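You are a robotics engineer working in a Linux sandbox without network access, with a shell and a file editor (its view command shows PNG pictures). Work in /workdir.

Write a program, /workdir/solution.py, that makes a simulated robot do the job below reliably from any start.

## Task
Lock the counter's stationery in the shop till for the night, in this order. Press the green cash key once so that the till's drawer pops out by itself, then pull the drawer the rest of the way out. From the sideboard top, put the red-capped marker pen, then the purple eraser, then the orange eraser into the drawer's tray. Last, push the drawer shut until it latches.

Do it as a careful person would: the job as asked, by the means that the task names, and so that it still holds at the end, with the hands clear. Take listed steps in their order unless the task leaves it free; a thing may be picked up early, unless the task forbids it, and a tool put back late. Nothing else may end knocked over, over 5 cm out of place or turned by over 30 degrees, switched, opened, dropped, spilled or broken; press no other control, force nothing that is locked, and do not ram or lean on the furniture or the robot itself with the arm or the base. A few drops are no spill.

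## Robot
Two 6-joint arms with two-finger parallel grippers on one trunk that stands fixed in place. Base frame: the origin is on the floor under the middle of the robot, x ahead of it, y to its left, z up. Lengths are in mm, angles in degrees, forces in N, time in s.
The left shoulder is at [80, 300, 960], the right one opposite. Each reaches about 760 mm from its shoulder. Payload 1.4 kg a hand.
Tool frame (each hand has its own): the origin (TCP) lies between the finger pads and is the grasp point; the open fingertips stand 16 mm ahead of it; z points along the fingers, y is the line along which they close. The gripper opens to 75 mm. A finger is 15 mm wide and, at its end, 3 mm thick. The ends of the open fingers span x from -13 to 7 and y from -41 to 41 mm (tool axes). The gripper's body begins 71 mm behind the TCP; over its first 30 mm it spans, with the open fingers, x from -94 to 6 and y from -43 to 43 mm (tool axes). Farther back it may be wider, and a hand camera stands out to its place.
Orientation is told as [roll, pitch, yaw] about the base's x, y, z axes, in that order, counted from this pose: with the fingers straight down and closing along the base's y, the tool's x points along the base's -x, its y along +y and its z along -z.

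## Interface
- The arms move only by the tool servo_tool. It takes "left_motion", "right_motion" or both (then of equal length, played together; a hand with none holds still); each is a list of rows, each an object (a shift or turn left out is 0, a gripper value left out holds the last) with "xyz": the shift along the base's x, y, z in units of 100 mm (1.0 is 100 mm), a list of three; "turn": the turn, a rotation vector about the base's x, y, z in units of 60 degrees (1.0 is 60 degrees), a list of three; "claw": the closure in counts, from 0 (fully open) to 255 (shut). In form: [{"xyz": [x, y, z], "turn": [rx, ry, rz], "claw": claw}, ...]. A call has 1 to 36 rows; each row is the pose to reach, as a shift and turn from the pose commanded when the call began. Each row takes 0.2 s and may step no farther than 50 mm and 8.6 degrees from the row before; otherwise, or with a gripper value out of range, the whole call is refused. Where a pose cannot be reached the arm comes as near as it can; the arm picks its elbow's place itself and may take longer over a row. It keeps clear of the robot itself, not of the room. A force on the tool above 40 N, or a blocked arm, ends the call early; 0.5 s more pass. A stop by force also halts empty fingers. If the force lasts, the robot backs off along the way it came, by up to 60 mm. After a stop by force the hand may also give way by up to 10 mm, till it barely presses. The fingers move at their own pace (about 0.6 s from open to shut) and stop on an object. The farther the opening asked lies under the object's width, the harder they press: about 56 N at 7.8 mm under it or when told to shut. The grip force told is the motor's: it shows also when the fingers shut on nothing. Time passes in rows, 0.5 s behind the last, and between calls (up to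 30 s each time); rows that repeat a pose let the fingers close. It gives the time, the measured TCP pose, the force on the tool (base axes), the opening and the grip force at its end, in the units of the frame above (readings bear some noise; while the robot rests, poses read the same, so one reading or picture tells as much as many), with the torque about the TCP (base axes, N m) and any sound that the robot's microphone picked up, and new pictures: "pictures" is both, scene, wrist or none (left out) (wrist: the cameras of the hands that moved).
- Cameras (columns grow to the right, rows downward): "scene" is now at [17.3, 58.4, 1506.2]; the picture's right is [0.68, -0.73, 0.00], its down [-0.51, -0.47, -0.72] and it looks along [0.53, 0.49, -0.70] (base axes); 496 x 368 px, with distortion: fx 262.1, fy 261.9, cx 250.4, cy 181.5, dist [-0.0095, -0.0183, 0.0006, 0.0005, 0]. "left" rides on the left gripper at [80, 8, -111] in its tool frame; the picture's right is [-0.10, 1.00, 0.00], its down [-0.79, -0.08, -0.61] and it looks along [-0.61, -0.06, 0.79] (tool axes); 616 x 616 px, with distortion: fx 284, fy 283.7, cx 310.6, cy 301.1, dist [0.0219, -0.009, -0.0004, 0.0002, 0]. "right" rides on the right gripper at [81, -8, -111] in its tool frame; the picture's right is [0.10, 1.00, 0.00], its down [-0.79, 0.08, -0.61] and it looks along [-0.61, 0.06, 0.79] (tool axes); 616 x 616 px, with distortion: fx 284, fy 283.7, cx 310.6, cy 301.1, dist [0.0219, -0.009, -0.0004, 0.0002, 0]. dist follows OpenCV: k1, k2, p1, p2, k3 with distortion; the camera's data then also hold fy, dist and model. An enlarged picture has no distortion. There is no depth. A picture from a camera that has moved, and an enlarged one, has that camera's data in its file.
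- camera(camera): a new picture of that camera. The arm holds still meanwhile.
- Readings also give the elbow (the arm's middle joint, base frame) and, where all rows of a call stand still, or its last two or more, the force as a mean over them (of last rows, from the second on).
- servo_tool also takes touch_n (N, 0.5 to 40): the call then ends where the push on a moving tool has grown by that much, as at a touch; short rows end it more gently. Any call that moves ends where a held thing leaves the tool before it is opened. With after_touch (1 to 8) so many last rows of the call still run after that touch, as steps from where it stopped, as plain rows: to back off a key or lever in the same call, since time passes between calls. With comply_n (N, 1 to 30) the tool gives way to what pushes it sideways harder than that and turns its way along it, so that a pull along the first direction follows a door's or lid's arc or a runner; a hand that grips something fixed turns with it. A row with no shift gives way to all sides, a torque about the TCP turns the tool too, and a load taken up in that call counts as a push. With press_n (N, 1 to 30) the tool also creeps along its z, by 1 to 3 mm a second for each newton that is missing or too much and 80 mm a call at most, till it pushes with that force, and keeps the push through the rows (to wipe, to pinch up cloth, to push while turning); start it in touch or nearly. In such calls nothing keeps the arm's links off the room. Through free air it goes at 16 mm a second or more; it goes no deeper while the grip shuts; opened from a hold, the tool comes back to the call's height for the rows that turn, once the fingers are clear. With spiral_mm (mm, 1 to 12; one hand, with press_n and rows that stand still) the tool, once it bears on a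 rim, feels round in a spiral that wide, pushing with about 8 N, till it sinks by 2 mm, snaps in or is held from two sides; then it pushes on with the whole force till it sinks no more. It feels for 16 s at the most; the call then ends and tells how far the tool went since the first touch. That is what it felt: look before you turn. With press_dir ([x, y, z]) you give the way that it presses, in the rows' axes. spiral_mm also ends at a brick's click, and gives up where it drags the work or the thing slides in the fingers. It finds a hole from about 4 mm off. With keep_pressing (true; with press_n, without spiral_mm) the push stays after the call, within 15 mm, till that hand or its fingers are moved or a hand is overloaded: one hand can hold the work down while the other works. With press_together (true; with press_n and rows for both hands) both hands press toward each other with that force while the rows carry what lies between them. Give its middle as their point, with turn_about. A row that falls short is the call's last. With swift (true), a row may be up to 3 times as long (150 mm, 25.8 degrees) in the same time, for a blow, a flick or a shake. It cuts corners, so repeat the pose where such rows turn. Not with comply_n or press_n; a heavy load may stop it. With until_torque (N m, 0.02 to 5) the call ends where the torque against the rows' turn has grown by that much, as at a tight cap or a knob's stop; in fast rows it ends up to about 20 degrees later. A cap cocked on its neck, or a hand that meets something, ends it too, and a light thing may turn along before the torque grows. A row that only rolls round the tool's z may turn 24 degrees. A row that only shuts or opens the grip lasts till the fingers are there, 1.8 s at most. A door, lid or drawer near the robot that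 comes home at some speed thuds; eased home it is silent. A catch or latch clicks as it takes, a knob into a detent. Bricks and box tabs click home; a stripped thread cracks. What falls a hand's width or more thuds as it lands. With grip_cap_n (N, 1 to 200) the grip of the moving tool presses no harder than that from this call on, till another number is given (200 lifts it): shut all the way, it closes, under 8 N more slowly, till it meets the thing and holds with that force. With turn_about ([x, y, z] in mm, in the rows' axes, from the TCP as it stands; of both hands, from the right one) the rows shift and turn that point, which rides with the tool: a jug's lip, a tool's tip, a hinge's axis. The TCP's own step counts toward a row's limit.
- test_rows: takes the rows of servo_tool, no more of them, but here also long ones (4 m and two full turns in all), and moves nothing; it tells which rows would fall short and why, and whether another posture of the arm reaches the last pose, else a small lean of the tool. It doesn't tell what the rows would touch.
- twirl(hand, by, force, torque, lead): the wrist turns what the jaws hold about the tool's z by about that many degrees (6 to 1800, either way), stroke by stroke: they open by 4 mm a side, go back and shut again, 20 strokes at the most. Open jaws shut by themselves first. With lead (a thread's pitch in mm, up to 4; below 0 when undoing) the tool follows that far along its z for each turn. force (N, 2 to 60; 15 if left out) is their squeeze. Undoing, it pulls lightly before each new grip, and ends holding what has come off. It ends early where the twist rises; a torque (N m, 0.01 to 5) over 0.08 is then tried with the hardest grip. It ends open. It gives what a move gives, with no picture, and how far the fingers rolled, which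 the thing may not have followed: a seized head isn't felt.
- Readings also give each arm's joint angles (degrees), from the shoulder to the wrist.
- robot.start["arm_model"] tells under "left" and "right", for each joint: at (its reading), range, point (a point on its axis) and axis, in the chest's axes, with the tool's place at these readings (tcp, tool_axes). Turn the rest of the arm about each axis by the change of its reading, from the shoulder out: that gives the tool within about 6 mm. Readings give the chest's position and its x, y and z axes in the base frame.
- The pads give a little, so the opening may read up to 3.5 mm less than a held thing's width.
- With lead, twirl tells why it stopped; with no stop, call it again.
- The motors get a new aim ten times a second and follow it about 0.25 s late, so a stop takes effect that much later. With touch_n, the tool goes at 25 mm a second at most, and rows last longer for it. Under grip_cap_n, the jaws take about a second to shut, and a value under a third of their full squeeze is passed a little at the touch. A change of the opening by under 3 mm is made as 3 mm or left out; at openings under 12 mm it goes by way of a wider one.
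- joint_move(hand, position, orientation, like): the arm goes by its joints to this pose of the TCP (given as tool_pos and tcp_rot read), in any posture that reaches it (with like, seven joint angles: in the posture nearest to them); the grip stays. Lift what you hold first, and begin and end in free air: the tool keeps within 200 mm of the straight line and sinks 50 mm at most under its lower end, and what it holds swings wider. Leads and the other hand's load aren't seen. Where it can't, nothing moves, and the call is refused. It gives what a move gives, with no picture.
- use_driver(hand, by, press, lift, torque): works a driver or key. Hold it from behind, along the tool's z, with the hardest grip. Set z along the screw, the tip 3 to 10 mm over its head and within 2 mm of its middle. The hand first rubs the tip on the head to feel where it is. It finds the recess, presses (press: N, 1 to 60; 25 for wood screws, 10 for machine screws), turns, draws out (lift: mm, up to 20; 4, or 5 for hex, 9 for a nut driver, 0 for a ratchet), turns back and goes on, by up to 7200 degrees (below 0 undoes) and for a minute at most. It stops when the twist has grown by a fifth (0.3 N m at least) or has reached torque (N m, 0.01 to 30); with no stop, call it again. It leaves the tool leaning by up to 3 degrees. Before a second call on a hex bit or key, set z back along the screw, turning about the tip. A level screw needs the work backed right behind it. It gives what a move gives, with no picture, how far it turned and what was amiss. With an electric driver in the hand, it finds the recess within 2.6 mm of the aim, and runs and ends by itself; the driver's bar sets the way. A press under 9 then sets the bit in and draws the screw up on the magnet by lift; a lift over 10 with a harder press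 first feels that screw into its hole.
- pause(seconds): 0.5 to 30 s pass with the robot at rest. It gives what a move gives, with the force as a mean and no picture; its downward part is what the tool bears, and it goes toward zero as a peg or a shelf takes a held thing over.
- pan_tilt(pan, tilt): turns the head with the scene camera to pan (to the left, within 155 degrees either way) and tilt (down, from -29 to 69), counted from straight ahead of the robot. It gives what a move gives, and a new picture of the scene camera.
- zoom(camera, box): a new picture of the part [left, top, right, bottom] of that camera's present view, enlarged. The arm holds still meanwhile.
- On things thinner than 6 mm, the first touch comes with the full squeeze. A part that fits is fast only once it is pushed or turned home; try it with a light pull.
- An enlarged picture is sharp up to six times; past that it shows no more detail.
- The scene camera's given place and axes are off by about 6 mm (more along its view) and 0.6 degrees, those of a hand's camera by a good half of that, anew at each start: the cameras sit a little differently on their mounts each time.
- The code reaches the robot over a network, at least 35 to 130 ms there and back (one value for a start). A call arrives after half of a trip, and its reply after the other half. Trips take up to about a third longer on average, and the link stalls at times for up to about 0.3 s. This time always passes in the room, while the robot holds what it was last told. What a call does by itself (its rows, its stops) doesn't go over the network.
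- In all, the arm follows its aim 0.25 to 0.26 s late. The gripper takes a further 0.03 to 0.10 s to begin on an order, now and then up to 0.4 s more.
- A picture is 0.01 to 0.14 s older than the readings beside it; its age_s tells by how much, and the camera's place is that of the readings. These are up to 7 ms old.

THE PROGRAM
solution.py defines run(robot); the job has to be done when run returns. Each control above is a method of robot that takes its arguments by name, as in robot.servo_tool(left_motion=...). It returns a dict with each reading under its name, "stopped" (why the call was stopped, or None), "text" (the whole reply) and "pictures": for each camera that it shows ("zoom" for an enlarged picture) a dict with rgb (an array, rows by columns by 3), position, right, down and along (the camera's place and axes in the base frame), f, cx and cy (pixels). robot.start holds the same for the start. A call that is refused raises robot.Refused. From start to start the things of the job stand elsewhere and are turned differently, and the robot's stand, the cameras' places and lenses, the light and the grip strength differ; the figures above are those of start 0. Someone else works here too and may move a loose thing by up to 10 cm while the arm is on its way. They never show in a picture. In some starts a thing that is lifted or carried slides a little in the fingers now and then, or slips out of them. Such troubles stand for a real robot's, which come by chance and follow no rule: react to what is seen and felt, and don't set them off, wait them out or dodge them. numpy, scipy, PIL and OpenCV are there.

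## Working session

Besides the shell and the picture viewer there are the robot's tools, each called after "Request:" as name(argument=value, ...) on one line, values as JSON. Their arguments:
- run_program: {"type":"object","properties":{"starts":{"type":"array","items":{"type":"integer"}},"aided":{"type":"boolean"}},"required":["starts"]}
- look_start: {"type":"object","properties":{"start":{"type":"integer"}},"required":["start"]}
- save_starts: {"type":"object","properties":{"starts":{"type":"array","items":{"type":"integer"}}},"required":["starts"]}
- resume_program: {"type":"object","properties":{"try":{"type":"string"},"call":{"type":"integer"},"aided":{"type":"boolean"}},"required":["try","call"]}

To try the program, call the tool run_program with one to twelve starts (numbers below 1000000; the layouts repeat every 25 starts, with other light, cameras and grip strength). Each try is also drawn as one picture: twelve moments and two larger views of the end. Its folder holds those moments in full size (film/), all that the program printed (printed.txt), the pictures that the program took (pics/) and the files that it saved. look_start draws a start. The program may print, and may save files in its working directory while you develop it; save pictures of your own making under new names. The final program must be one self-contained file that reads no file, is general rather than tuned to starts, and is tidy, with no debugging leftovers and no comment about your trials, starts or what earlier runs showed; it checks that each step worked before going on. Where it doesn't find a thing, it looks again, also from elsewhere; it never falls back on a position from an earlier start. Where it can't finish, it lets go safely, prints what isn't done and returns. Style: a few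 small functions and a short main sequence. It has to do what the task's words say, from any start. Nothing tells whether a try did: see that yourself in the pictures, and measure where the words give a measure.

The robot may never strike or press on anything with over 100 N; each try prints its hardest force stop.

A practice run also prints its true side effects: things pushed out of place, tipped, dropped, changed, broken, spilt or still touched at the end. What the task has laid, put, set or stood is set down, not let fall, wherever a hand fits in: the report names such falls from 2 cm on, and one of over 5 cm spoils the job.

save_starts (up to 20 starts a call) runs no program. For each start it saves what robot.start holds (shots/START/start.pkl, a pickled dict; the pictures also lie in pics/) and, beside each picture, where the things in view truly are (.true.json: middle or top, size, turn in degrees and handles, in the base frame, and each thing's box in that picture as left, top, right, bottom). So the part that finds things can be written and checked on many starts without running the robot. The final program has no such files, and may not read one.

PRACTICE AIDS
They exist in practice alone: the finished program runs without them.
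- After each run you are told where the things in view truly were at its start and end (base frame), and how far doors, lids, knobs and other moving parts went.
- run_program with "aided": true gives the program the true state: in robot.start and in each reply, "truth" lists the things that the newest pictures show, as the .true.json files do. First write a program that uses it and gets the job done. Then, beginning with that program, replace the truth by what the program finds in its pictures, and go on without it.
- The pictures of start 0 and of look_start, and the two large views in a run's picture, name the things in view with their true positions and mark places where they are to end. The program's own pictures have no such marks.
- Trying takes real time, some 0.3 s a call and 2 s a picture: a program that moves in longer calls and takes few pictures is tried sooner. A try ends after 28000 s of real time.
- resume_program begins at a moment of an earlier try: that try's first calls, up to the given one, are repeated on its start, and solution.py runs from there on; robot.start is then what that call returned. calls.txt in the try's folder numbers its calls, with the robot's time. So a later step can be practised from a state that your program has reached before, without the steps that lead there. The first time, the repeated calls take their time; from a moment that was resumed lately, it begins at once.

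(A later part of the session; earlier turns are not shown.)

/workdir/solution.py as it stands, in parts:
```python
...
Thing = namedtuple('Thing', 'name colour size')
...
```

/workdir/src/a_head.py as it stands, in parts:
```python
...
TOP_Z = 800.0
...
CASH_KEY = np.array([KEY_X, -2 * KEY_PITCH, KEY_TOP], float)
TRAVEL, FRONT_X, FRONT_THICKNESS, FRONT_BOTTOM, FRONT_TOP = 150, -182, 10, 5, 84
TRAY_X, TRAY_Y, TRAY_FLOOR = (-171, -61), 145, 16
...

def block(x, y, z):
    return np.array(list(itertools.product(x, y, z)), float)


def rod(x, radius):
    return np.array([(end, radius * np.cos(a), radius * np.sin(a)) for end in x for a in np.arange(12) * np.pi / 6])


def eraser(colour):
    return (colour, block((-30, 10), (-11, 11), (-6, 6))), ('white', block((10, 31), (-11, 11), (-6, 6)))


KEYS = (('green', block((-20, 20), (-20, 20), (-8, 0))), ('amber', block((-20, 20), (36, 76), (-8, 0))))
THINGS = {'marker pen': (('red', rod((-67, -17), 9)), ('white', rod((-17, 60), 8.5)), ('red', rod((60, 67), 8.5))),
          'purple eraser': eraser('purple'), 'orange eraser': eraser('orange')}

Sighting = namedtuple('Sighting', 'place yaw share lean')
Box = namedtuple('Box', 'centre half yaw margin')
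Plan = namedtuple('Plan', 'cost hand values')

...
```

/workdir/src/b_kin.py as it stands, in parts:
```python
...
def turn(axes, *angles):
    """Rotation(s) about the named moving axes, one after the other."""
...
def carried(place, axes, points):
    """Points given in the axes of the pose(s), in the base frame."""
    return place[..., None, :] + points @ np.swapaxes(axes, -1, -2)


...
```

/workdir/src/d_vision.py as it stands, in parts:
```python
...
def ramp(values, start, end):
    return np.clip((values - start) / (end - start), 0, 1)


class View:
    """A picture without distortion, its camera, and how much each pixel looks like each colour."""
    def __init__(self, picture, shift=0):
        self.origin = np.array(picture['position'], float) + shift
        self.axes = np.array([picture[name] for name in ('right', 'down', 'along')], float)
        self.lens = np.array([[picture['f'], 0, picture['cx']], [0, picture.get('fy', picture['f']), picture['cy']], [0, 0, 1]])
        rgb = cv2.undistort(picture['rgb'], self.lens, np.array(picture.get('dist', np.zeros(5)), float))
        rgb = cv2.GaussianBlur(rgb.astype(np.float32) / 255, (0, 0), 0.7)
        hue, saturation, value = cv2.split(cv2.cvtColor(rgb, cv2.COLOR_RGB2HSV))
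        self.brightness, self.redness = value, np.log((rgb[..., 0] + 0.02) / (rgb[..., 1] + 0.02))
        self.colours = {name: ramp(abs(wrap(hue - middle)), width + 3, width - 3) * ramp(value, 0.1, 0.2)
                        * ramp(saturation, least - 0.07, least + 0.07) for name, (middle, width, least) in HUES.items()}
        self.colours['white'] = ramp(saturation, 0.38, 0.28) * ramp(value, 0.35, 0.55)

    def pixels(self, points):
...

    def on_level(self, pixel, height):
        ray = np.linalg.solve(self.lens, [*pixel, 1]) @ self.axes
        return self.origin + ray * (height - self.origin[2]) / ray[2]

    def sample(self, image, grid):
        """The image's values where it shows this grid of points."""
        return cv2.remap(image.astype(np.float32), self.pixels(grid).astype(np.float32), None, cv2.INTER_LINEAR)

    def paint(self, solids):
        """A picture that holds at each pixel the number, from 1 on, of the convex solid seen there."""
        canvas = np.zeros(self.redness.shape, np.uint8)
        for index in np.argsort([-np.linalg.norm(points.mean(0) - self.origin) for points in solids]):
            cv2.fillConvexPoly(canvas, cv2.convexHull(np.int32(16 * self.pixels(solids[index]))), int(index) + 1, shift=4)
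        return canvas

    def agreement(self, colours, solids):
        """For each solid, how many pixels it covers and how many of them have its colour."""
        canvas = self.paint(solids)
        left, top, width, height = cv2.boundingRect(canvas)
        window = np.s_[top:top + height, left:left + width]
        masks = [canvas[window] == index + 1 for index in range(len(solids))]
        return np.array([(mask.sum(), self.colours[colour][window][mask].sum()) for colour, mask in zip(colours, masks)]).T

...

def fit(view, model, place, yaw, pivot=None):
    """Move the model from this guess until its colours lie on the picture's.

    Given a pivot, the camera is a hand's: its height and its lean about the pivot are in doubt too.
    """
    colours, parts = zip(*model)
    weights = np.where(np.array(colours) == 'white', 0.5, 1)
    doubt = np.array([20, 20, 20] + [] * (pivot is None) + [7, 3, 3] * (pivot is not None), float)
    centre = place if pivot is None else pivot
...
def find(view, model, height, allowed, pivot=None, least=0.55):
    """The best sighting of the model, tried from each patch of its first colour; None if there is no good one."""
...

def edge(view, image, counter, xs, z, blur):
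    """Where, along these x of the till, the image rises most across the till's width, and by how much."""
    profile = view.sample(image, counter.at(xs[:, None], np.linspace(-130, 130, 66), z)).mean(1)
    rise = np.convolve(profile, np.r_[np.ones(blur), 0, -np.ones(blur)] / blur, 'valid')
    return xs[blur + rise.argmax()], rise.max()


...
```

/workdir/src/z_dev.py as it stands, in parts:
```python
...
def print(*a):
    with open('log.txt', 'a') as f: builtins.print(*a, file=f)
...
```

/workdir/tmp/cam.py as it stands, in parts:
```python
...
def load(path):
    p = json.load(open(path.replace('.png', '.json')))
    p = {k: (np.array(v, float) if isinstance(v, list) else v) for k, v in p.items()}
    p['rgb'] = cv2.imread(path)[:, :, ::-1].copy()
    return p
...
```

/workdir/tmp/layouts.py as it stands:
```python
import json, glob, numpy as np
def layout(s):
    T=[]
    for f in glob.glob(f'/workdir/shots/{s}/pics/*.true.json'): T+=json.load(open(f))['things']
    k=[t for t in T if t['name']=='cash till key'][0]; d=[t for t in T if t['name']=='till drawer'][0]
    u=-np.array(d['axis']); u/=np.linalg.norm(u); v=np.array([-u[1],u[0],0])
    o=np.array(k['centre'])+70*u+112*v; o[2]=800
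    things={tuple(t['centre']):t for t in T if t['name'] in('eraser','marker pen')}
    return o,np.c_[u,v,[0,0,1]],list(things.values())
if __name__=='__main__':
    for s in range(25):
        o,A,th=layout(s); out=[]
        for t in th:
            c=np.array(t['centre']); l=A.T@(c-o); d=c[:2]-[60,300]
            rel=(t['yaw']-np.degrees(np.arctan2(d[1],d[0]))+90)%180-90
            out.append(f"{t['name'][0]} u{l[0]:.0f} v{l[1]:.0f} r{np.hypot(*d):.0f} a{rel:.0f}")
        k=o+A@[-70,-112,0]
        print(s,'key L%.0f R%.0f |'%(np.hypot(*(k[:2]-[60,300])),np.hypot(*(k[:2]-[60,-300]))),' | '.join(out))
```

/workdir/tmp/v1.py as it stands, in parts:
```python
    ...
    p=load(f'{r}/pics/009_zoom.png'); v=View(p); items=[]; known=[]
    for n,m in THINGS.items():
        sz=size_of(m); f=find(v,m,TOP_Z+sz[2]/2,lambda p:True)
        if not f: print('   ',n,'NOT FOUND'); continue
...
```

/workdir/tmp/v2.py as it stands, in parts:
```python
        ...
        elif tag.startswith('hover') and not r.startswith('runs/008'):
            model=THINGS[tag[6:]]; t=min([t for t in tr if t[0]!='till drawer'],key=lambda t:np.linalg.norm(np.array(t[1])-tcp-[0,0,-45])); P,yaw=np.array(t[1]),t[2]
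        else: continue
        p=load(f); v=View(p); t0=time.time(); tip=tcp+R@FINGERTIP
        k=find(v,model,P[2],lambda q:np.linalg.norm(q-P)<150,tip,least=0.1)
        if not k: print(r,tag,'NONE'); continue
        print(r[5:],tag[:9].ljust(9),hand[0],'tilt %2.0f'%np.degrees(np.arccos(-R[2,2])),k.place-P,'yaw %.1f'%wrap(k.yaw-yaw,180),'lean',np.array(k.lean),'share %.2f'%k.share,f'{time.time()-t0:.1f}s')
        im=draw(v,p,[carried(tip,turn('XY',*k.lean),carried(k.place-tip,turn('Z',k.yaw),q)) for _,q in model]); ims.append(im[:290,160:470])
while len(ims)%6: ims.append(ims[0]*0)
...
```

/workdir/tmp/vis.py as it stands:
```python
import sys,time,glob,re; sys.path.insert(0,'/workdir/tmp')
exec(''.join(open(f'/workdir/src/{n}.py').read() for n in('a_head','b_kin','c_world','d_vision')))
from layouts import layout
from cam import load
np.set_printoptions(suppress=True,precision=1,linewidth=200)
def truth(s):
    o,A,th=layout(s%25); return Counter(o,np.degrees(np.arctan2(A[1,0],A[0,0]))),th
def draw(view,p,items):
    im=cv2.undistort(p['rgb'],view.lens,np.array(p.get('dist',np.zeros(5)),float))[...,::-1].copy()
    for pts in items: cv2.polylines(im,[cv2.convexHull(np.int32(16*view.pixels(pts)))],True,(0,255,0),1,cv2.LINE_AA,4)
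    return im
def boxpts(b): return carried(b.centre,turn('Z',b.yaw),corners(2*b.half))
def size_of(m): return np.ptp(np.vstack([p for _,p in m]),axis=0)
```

View /workdir/tmp/a.png

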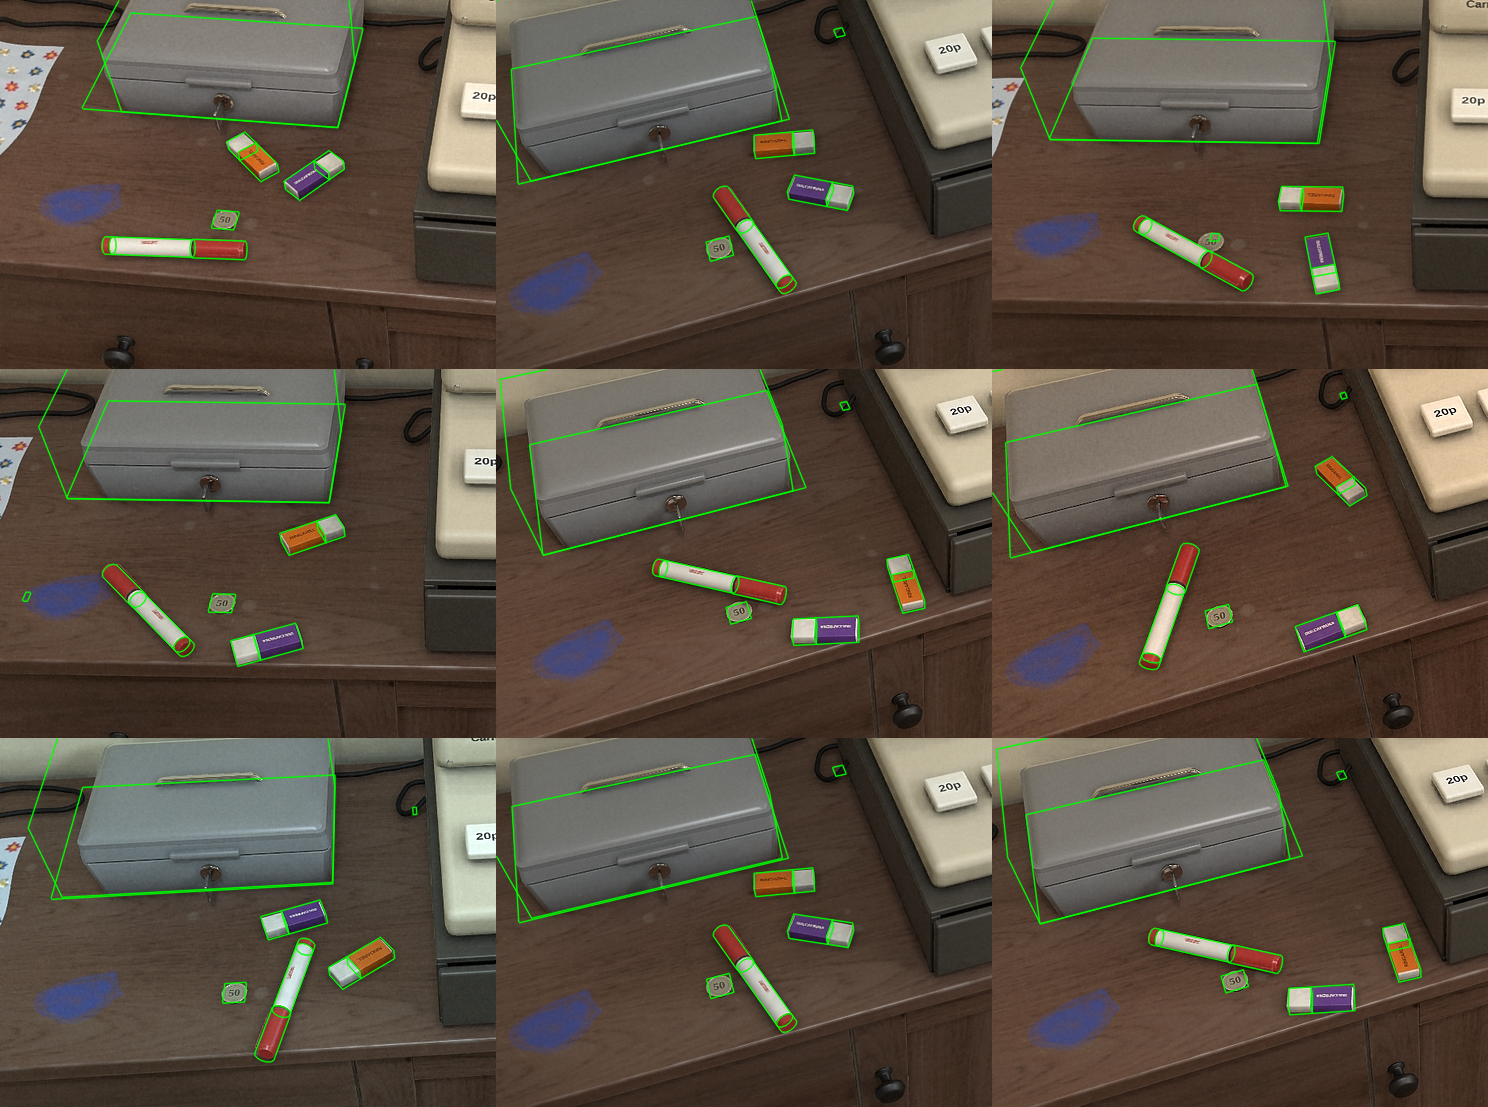

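```bash
cd /workdir && sed -i 's/FRONT_BOTTOM, FRONT_TOP = 150, -182, 10, 5, 84/FRONT_BOTTOM, FRONT_TOP = 150, -182, 10, 11, 84/' src/a_head.py && sed -i 's/00\[678\]/00[78]/' tmp/v2.py && python3 tmp/v2.py
```

```text
007_start11 key       l tilt 59 [ 2.4 -1.8 -0.5] yaw -0.5 lean [-0.2  0.5] share 0.93 0.3s
007_start11 hover mar l tilt  9 [-4.8 -1.9 -1.1] yaw -3.0 lean [1.2 1.5] share 0.84 0.2s
007_start11 hover pur l tilt 28 [-1.9 -6.3 -3.7] yaw -37.5 lean [2.1 0.8] share 0.40 0.1s
007_start11 hover ora l tilt 47 [ 1.7  6.3 -4.7] yaw -0.0 lean [1.7 0.2] share 0.77 0.1s
007_start12 key       r tilt 53 [12.5 -0.3 -3.6] yaw 3.3 lean [0.  0.3] share 0.92 0.1s
007_start12 hover mar l tilt 45 [ 1.   0.4 -2.3] yaw -2.5 lean [-3.4 -0.9] share 0.90 0.2s
007_start12 hover pur l tilt 35 [16.9 -1.  -7.8] yaw -2.5 lean [-1.3  3.6] share 0.53 0.1s
007_start12 hover ora l tilt 49 [17.2 -4.6 -6.2] yaw -4.8 lean [-0.3  0.8] share 0.71 0.1s
007_start14 key       r tilt 53 [16.   0.8  6.4] yaw 4.7 lean [ 1.7 -0.6] share 0.92 0.1s
007_start14 hover mar l tilt 45 [13.9 10.2 -4.7] yaw -3.6 lean [-0.5  1.3] share 0.61 0.4s
007_start14 hover pur l tilt 45 [ 19.1 -39.5   1. ] yaw -1.7 lean [0.  1.4] share 0.70 0.2s
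007_start14 hover ora l tilt 56 [ 76.  -60.5   0.2] yaw -20.8 lean [-0.4  0.7] share 0.45 0.1s
007_start22 key       l tilt 74 [ -4.3   0.1 -10. ] yaw -23.0 lean [-3.5 -0.7] share 0.77 0.3s
007_start22 hover mar l tilt 22 [ -4.8 -14.4   0.2] yaw -2.0 lean [1.4 1.7] share 0.88 0.3s
007_start22 hover pur l tilt 42 [  6.6 -11.6 -11.1] yaw -2.0 lean [3.3 2.6] share 0.70 0.1s
007_start22 hover ora l tilt 45 [  8.7  -9.4 -14.6] yaw -6.3 lean [1.2 1.6] share 0.76 0.2s
007_start8 key       r tilt 37 [ 2.5 -3.5 -0.4] yaw -0.3 lean [0.4 0.5] share 0.95 0.1s
007_start8 hover mar l tilt 47 [  7.5   1.1 -13.6] yaw -1.3 lean [0.6 2.4] share 0.55 0.3s
007_start8 hover pur r tilt  9 [ 2.5  5.5 -1.3] yaw -2.2 lean [-0.6  0.7] share 0.80 0.1s
007_start8 hover ora r tilt 51 [26.1  6.6 -6.3] yaw -1.0 lean [0.8 1.1] share 0.37 0.1s
007_start9 key       r tilt 43 [10.   0.8 -4.3] yaw -0.2 lean [0.  1.5] share 0.92 0.1s
007_start9 hover mar l tilt 42 [ 9.2 -8.5  0. ] yaw -0.8 lean [-0.3  1.2] share 0.93 0.1s
007_start9 hover pur l tilt 50 [ 17.3 -38.6  -4.8] yaw 2.0 lean [3.  1.5] share 0.46 0.2s
007_start9 hover ora l tilt 45 [ 12.9 -24.7  -3.7] yaw 0.4 lean [0.3 0.3] share 0.48 0.2s
008_start11 key       l tilt 58 [ 2.4 -3.   0.2] yaw -1.5 lean [-0.3  0.2] share 0.89 0.2s
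008_start22 key       l tilt 74 [  1.2   0.5 -10.9] yaw -17.4 lean [-2.1  0.1] share 0.81 0.3s
```

View /workdir/tmp/a.png

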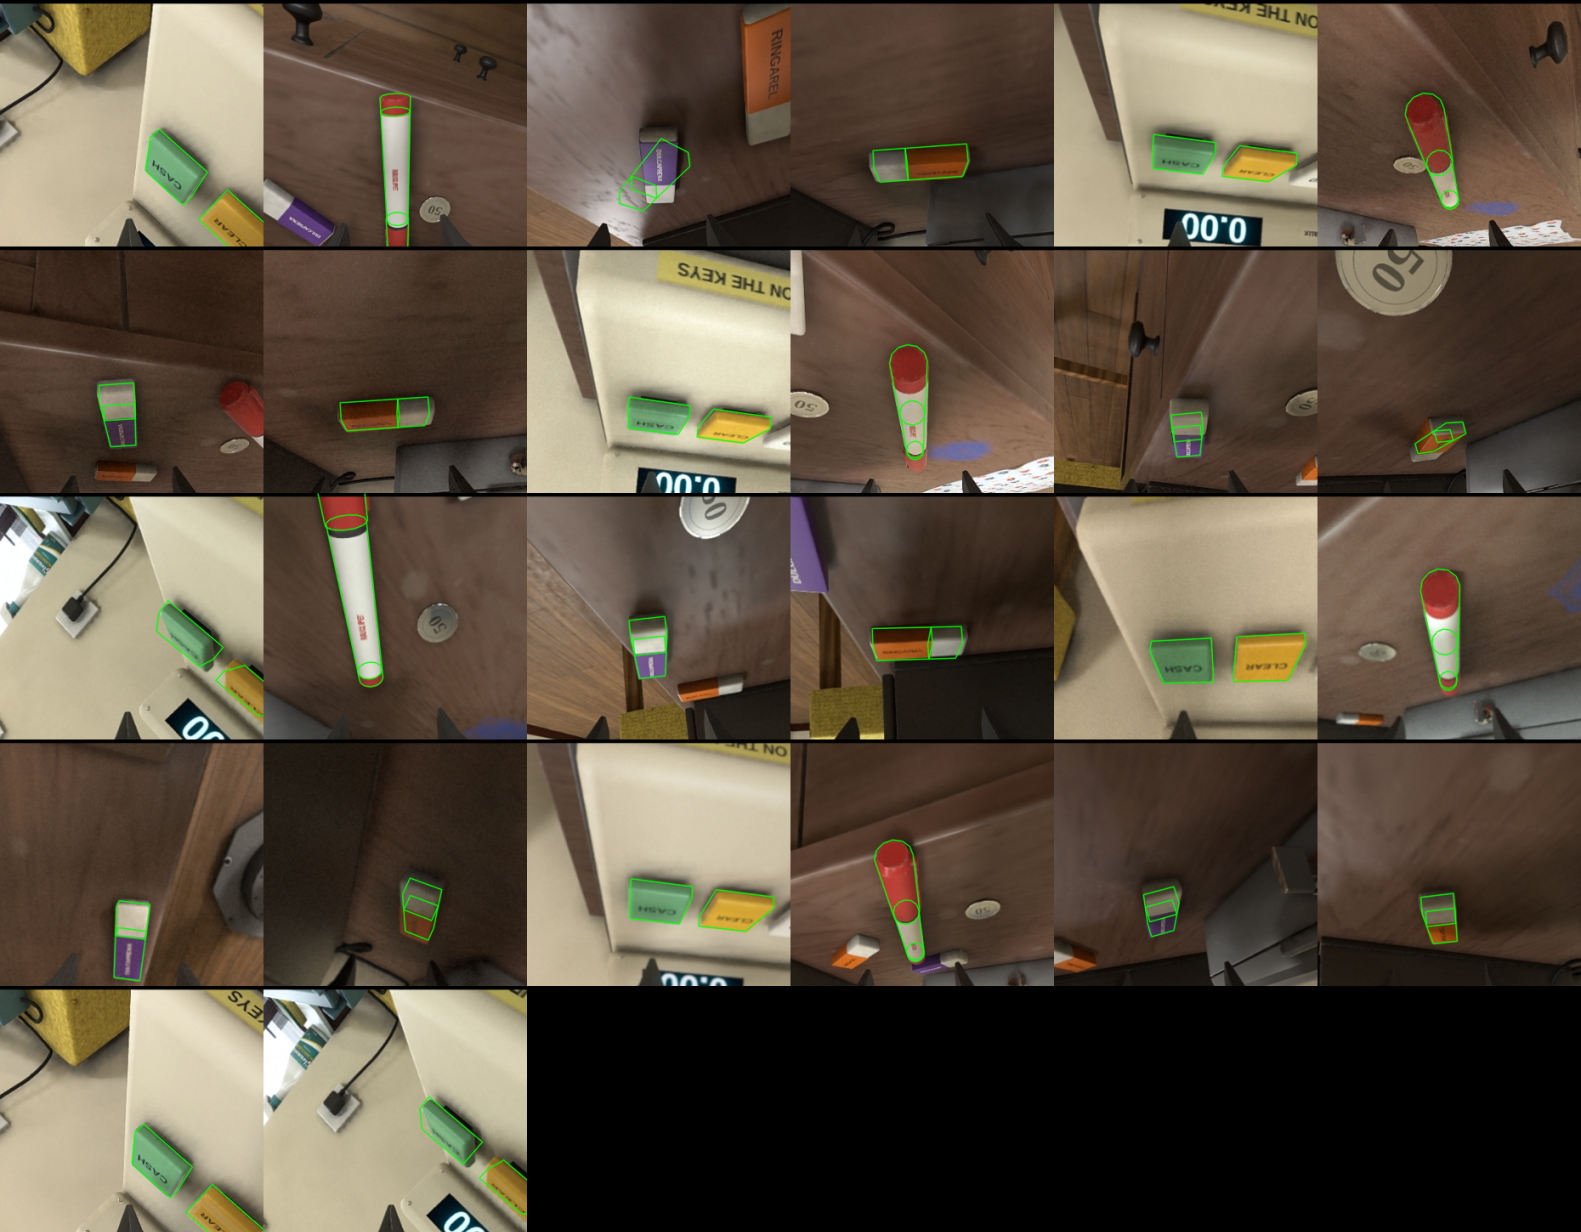

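```bash
cd /workdir && python3 - <<'E'
s=open('/workdir/src/d_vision.py').read()
s=s.replace("        self.colours['white'] = ramp(saturation, 0.38, 0.28) * ramp(value, 0.35, 0.55)\n",
"""        around = cv2.medianBlur(np.uint8(255 * rgb[..., 2]), 151) / 255
        self.colours['white'] = ramp(saturation, 0.42, 0.3) * ramp((rgb[..., 2] + 0.03) / (around + 0.03), 1.15, 1.65)
""").replace("ramp(value, 0.1, 0.2)","ramp(value, 0.06, 0.14)")
open('/workdir/src/d_vision.py','w').write(s)
E
cat > tmp/v3.py <<'E'
exec(open('/workdir/tmp/vis.py').read())
def rb(x,y,z,r):
    return np.vstack([block(*[(a+r*(i!=k),b-r*(i!=k)) for i,(a,b) in enumerate((x,y,z))]) for k in range(3)])
def mk(n,d):
    if n=='keys': return (('green',rb((-d[0],d[0]),(-d[0],d[0]),(-d[1],0),d[2])),('amber',rb((-d[0],d[0]),(56-d[0],56+d[0]),(-d[1],0),d[2])))
    if 'pen' in n: return (('red',rod((-d[0],d[1]),d[3])),('white',rod((d[1],d[2]),d[4])),('red',rod((d[2],d[0]),d[4])))
    return ((n.split()[0],block((-d[0],d[1]),(-d[2],d[2]),(-d[3],d[3]))),('white',block((d[1],d[0]),(-d[4],d[4]),(-d[5],d[5]))))
D={'keys':[20,8,2],'marker pen':[67,-17,60,9,8.5],'purple eraser':[31,10,11,6,11,6],'orange eraser':[31,10,11,6,11,6]}
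for n,d0 in D.items():
    res=[]
    for r in sorted(glob.glob('runs/00[67]_*')):
        v=View(load(f'{r}/pics/00{7 if n=="keys" else 9}_zoom.png')); m=mk(n,d0); f=find(v,m,TOP_Z+(138 if n=='keys' else size_of(m)[2]/2),lambda p:True)
        def c(x):
            cols,parts=zip(*mk(n,x[3:]+d0)); a,b=v.agreement(cols,[carried(f.place+[x[0],x[1],0],turn('Z',f.yaw+x[2]),q) for q in parts]); return (a/2-b).sum()
        x=np.zeros(3+len(d0))
        for k in (1.5,1,.5): x=minimize(c,x,method='Nelder-Mead',options={'initial_simplex':x+k*np.eye(len(x)+1,len(x)),'xatol':.03,'fatol':.5}).x
        res.append(x[3:]+d0)
    print(n,np.median(res,0),np.std(res,0))
E
python3 tmp/v3.py
```

```text
keys [18.8  8.9  1.7] [0.4 0.5 0.4]
marker pen [ 67.1 -19.7  60.8   9.    8.4] [1.1 1.  0.6 0.5 0.3]
purple eraser [29.4  7.2 11.6  4.2 10.2  6.4] [0.5 1.7 0.8 1.4 0.9 1. ]
orange eraser [28.8  9.1 12.3  4.9  9.6  6.6] [2.1 1.9 1.6 2.6 0.7 1.8]
```

```bash
cd /workdir
python3 - <<'E'
import re
s=open('/workdir/src/a_head.py').read()
a=s.index("def eraser(colour)"); b=s.index("Box = namedtuple")
s=s[:a]+'''def eraser(colour):
    return Thing((62, 22, 12), ((colour, block((-30, 8), (-11.3, 11.3), (-5.5, 5.5))),
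                                ('white', block((8, 30), (-10.4, 10.4), (-5.7, 5.7)))))


KEYS = (('green', block((-18.6, 18.6), (-18.6, 18.6), (-8.5, 0))), ('amber', block((-18.6, 18.6), (37.4, 74.6), (-8.5, 0))))
PEN = Thing((135, 18, 18), (('red', rod((-67, -19), 9)), ('white', rod((-19, 60), 8.4)), ('red', rod((60, 67), 8.4))))
THINGS = {'marker pen': PEN, 'purple eraser': eraser('purple'), 'orange eraser': eraser('orange')}

Sighting = namedtuple('Sighting', 'place yaw share')
'''+s[b:]
s=s.replace("def block(x, y, z)","Thing = namedtuple('Thing', 'size model')\n\n\ndef block(x, y, z)").replace("0.3)}\n\n\nThing","0.3)}\nThing")
open('/workdir/src/a_head.py','w').write(s)
s=open('/workdir/src/d_vision.py').read()
a=s.index("def fit("); b=s.index("def edge(")
s=s[:a]+'''def fit(view, model, start, expected, doubt):
    """Move the model's x, y, z and yaw until its colours lie on the picture's, but not far beyond their doubt."""
    weights = np.array([0.5 if colour == 'white' else 1 for colour, _ in model])
    scale = view.agreement(model, start[:3], start[3])[0] @ weights + 1

    def misfit(values):
        covered, agreeing = view.agreement(model, values[:3], values[3])
        return (covered / 2 - agreeing) @ weights / scale + 0.015 * np.sum(((values - expected) / doubt) ** 2)

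    for reach in (6, 2):
        simplex = np.vstack([start, start + np.diag(np.minimum(doubt, reach))])
        start = minimize(misfit, start, method='Nelder-Mead', options={'initial_simplex': simplex, 'xatol': 0.1, 'fatol': 1e-3}).x
    covered, agreeing = view.agreement(model, start[:3], start[3])
    coloured = weights == 1
    return Sighting(start[:3], start[3], min(agreeing[part].sum() / (covered[part].sum() + 10) for part in (coloured, ...)))


def best_of(sightings, least):
    return max((seen for seen in sightings if seen.share > least), key=lambda seen: seen.share, default=None)


def find(view, model, height, allowed, least=0.55, rise=0.1):
    """The model, lying at this height at any allowed patch of its first colour; None if it isn't there."""
    colour, lead = model[0][0], model[0][1].mean(0)

    def share(guess):
        covered, agreeing = view.agreement(model, guess[:3], guess[3])
        return (agreeing / (covered + 10))[:2].mean()

    spots = [view.origin + ray * (height + lead[2] - view.origin[2]) / ray[2] for ray in view.rays_to(colour) if ray[2] < 0]
    guesses = [max((np.r_[spot - turn('Z', yaw) @ lead, yaw] for yaw in range(-180, 180, 15)), key=share)
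               for spot in spots if allowed(spot)]
    return best_of((fit(view, model, guess, guess, np.array([50, 50, rise, 50]))
                    for guess in sorted(guesses, key=share)[-2:]), least)


def find_near(view, model, place, yaw, doubt):
    """The model close to where it is expected, as a hand's camera has it; None if it isn't there."""
    colour, lead = model[0][0], place + turn('Z', yaw) @ model[0][1].mean(0) - view.origin
    shifts = [ray * np.linalg.norm(lead) - lead for ray in view.rays_to(colour)]
    return best_of((fit(view, model, np.r_[place + shift, yaw], np.r_[place, yaw], np.array([doubt, doubt, doubt, 4]))
                    for shift in shifts if np.linalg.norm(shift) < 3 * doubt), 0.4)


'''+s[b:]
a=s.index("    def on_level"); b=s.index("    def sample")
s=s[:a]+s[b:]
a=s.index("    def agreement"); b=s.index("def fit(")
s=s[:a]+'''    def agreement(self, model, place, yaw):
        """For each part of the model, how many pixels it covers there and how many of them have its colour."""
        axes = turn('Z', yaw)
        canvas = self.paint([carried(place, axes, points) for _, points in model])
        left, top, width, height = cv2.boundingRect(canvas)
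        window = np.s_[top:top + height, left:left + width]
        masks = [(canvas[window] == index + 1, self.colours[colour][window]) for index, (colour, _) in enumerate(model)]
        return np.array([(mask.sum(), likeness[mask].sum()) for mask, likeness in masks]).T

    def rays_to(self, colour):
        """The directions from the camera to the largest patches of that colour."""
        _, _, stats, middles = cv2.connectedComponentsWithStats(np.uint8(self.colours[colour] > 0.5))
        areas = stats[:, cv2.CC_STAT_AREA]
        rays = [np.linalg.solve(self.lens, [*middles[label], 1]) @ self.axes
                for label in np.argsort(-areas)[:20] if label and areas[label] > 15]
        return [ray / np.linalg.norm(ray) for ray in rays]


'''+s[b:]
open('/workdir/src/d_vision.py','w').write(s)
s=open('/workdir/tmp/v2.py').read()
s=s.replace("model=THINGS[tag[6:]];","model=THINGS[tag[6:]].model;")
s=s.replace("k=find(v,model,P[2],lambda q:np.linalg.norm(q-P)<150,tip,least=0.1)","k=best_of([x for x in [find_near(v,model,P,yaw+f,15 if tag=='key' else 8) for f in ((0,) if tag=='key' else (0,180))] if x],0)")
s=s.replace("'lean',np.array(k.lean),","").replace("carried(tip,turn('XY',*k.lean),carried(k.place-tip,turn('Z',k.yaw),q))","carried(k.place,turn('Z',k.yaw),q)")
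open('/workdir/tmp/v2.py','w').write(s)
s=open('/workdir/tmp/v1.py').read()
s=s.replace("for n,m in THINGS.items():","for n,(sz,m) in THINGS.items():").replace("sz=size_of(m)","sz=np.array(sz)")
open('/workdir/tmp/v1.py','w').write(s)
E
python3 tmp/v1.py | grep -v '^       \[' | cut -c1-220; python3 tmp/v2.py
```

```text
runs/006_start4 wide [25.9 -3.4] -2.4 0.76 zoom [23.7 -5. ] 0.1 0.96 0.2s drawer [[104.0, 0.21], [152.0, 0.21], [152.0, 0.21], [0.0, 0.16]]
     marker pen [22.7 -3.7] local [-0.   1.6] -0.4 0.9     purple eraser [23.3 -2.8] local [0.4 2.2] 2.7 0.74     orange eraser [24.  -2.9] local [1.2 2.1] -0.3 0.74
runs/007_start11 wide [-3.  22.1] 2.3 0.71 zoom [-4.4 19.6] 1.2 0.94 0.2s drawer [[-1.0, 0.16], [0.0, 0.15], [0.0, 0.15], [-1.0, 0.15]]
     marker pen [-13.3  14.9] local [-0.5  4.2] 0.7 0.9     purple eraser [-10.7  15.7] local [0.3 2.2] 1.6 0.84     orange eraser [-11.9  16.4] local [0.4 2. ] 1.8 0.92
runs/007_start12 wide [-4.1 -2.3] 1.3 0.77 zoom [-8.7 -2.8] -0.1 0.94 0.2s drawer [[101.0, 0.23], [147.0, 0.2], [139.0, 0.2], [-1.0, 0.16]]
     marker pen [-6.4 -2.9] local [ 1.  -0.2] -1.0 0.91     purple eraser [-7.6 -2.3] local [0.2 0.3] -0.8 0.75     orange eraser [-7.4 -1.8] local [0.3 1. ] 0.1 0.89
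runs/007_start14 wide [ 6.1 -4.4] 1.4 0.64 zoom [ 1.7 -5.8] -0.4 0.95 0.2s drawer [[103.0, 0.23], [151.0, 0.2], [151.0, 0.2], [-1.0, 0.16]]
     marker pen [ 2.5 -0.6] local [-2.8  4.7] -1.1 0.88     purple eraser [ 3.  -1.3] local [-1.5  3.8] 0.1 0.87     orange eraser [ 6.1 -2.4] local [1.7 3.6] -1.9 0.89
runs/007_start22 wide [-0.4  8.6] 4.4 0.68 zoom [-0.4  6.1] 0.3 0.92 0.2s drawer [[-2.0, 0.17], [-1.0, 0.17], [-1.0, 0.16], [-2.0, 0.16]]
     marker pen [0.1 3.9] local [ 1.7 -1.8] 0.1 0.92     purple eraser [-0.8  3.2] local [ 0.1 -1.1] -1.0 0.81     orange eraser [0.3 4. ] local [ 0.9 -1.5] 1.6 0.74
runs/007_start8 wide [ 4.9 15.3] 0.0 0.73 zoom [ 3.7 15.6] 0.0 0.92 0.1s drawer [[101.0, 0.21], [149.0, 0.21], [148.0, 0.21], [-2.0, 0.16]]
     marker pen [ 1.7 14.7] local [-1.9 -0.9] 0.3 0.94     purple eraser [ 3.1 14.4] local [-0.5 -1.2] -1.2 0.79     orange eraser [ 4.1 15.5] local [ 0.5 -0.1] -1.1 0.9
runs/007_start9 wide [-9.6  0.1] 2.5 0.6 zoom [-14.3  -1.6] 0.5 0.9 0.2s drawer [[97.0, 0.21], [144.0, 0.2], [144.0, 0.2], [-4.0, 0.15]]
     marker pen [-17.5  -9.5] local [ 0.1 -7.4] -0.6 0.7     purple eraser [-17.5  -8.2] local [ 0.1 -6.9] -1.8 0.85     orange eraser [-15.9  -7.2] local [ 1.1 -5.4] 0.1 0.86
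runs/008_start11 wide [-3.  22.1] 2.3 0.71 zoom [-4.3 20. ] 1.1 0.94 0.2s drawer [[103.0, 0.21], [99.0, 0.2], [114.0, 0.21], [-1.0, 0.15]]
     marker pen [-13.3  15. ] local [-1.1  4.1] 0.7 0.9     purple eraser [-10.7  15.7] local [-0.3  2. ] 1.3 0.84     orange eraser [-11.9  16.4] local [-0.2  1.9] 1.8 0.92
runs/008_start22 wide [-0.4  8.6] 4.4 0.68 zoom [-0.6  6.1] 0.3 0.92 0.2s drawer [[-2.0, 0.17], [-1.0, 0.16], [-1.0, 0.17], [-2.0, 0.16]]
     marker pen [0.  3.6] local [ 1.1 -2.1] 0.1 0.92     purple eraser [-0.9  3.4] local [-0.1 -1.2] -0.5 0.81     orange eraser [0. 4.] local [ 0.5 -1.5] 1.8 0.74
007_start11 key       l tilt 59 [-0.9 -4.1  1.4] yaw -0.6 share 0.96 0.0s
007_start11 hover mar l tilt  9 [-6.1 -1.1 -0.4] yaw -2.7 share 0.92 0.0s
007_start11 hover pur l tilt 28 [ 4.  -1.4 -8. ] yaw -1.2 share 0.49 0.0s
007_start11 hover ora l tilt 47 [-3.1  2.9 -0.8] yaw 0.2 share 0.92 0.0s
007_start12 key       r tilt 53 [ 6.1 -1.6 -1.3] yaw 1.5 share 0.93 0.0s
007_start12 hover mar l tilt 45 [ 3.7  0.3 -4. ] yaw -1.7 share 0.90 0.0s
007_start12 hover pur l tilt 35 [ 4.1 -3.  -2.4] yaw -0.7 share 0.44 0.0s
007_start12 hover ora l tilt 49 [ 2.9 -0.7 -1. ] yaw -0.6 share 0.84 0.0s
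007_start14 key       r tilt 53 [ 6.5  0.  10.5] yaw 0.2 share 0.94 0.0s
007_start14 hover mar l tilt 45 [2.9 2.1 7. ] yaw -2.9 share 0.86 0.1s
007_start14 hover pur l tilt 45 [ 6.8 -8.2 12.8] yaw -0.7 share 0.73 0.1s
007_start14 hover ora l tilt 56 [ 6.4 -6.4 20.8] yaw 1.1 share 0.60 0.0s
007_start22 key       l tilt 74 [  3.8   1.2 -10.9] yaw -2.8 share 0.87 0.0s
007_start22 hover mar l tilt 22 [ -6.3 -11.2  -2.2] yaw -2.3 share 0.86 0.1s
007_start22 hover pur l tilt 42 [ 1.5 -1.  -8.1] yaw -0.8 share 0.60 0.0s
007_start22 hover ora l tilt 45 [ 0.4  3.2 -8.7] yaw -1.0 share 0.87 0.0s
007_start8 key       r tilt 37 [-2.5 -3.1  2.8] yaw -0.8 share 0.99 0.0s
007_start8 hover mar l tilt 47 [-0.6  4.9 -6.3] yaw -0.6 share 0.87 0.1s
007_start8 hover pur r tilt  9 [2.4 0.9 2.8] yaw -1.7 share 0.79 0.0s
007_start8 hover ora r tilt 51 [4.1 2.6 2.3] yaw -0.8 share 0.77 0.0s
007_start9 key       r tilt 43 [ 4.9  0.4 -2.3] yaw -0.0 share 0.94 0.0s
007_start9 hover mar l tilt 42 [ 6.6 -7.8  2.3] yaw -0.6 share 0.90 0.0s
007_start9 hover pur l tilt 50 [  3.8 -10.5   2.4] yaw 1.5 share 0.61 0.1s
007_start9 hover ora l tilt 45 [ 0.7 -3.8  5. ] yaw 0.0 share 0.68 0.0s
008_start11 key       l tilt 58 [-0.4 -5.5  2.1] yaw -0.6 share 0.92 0.0s
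008_start22 key       l tilt 74 [  4.4   0.8 -10.8] yaw -3.5 share 0.87 0.0s
```

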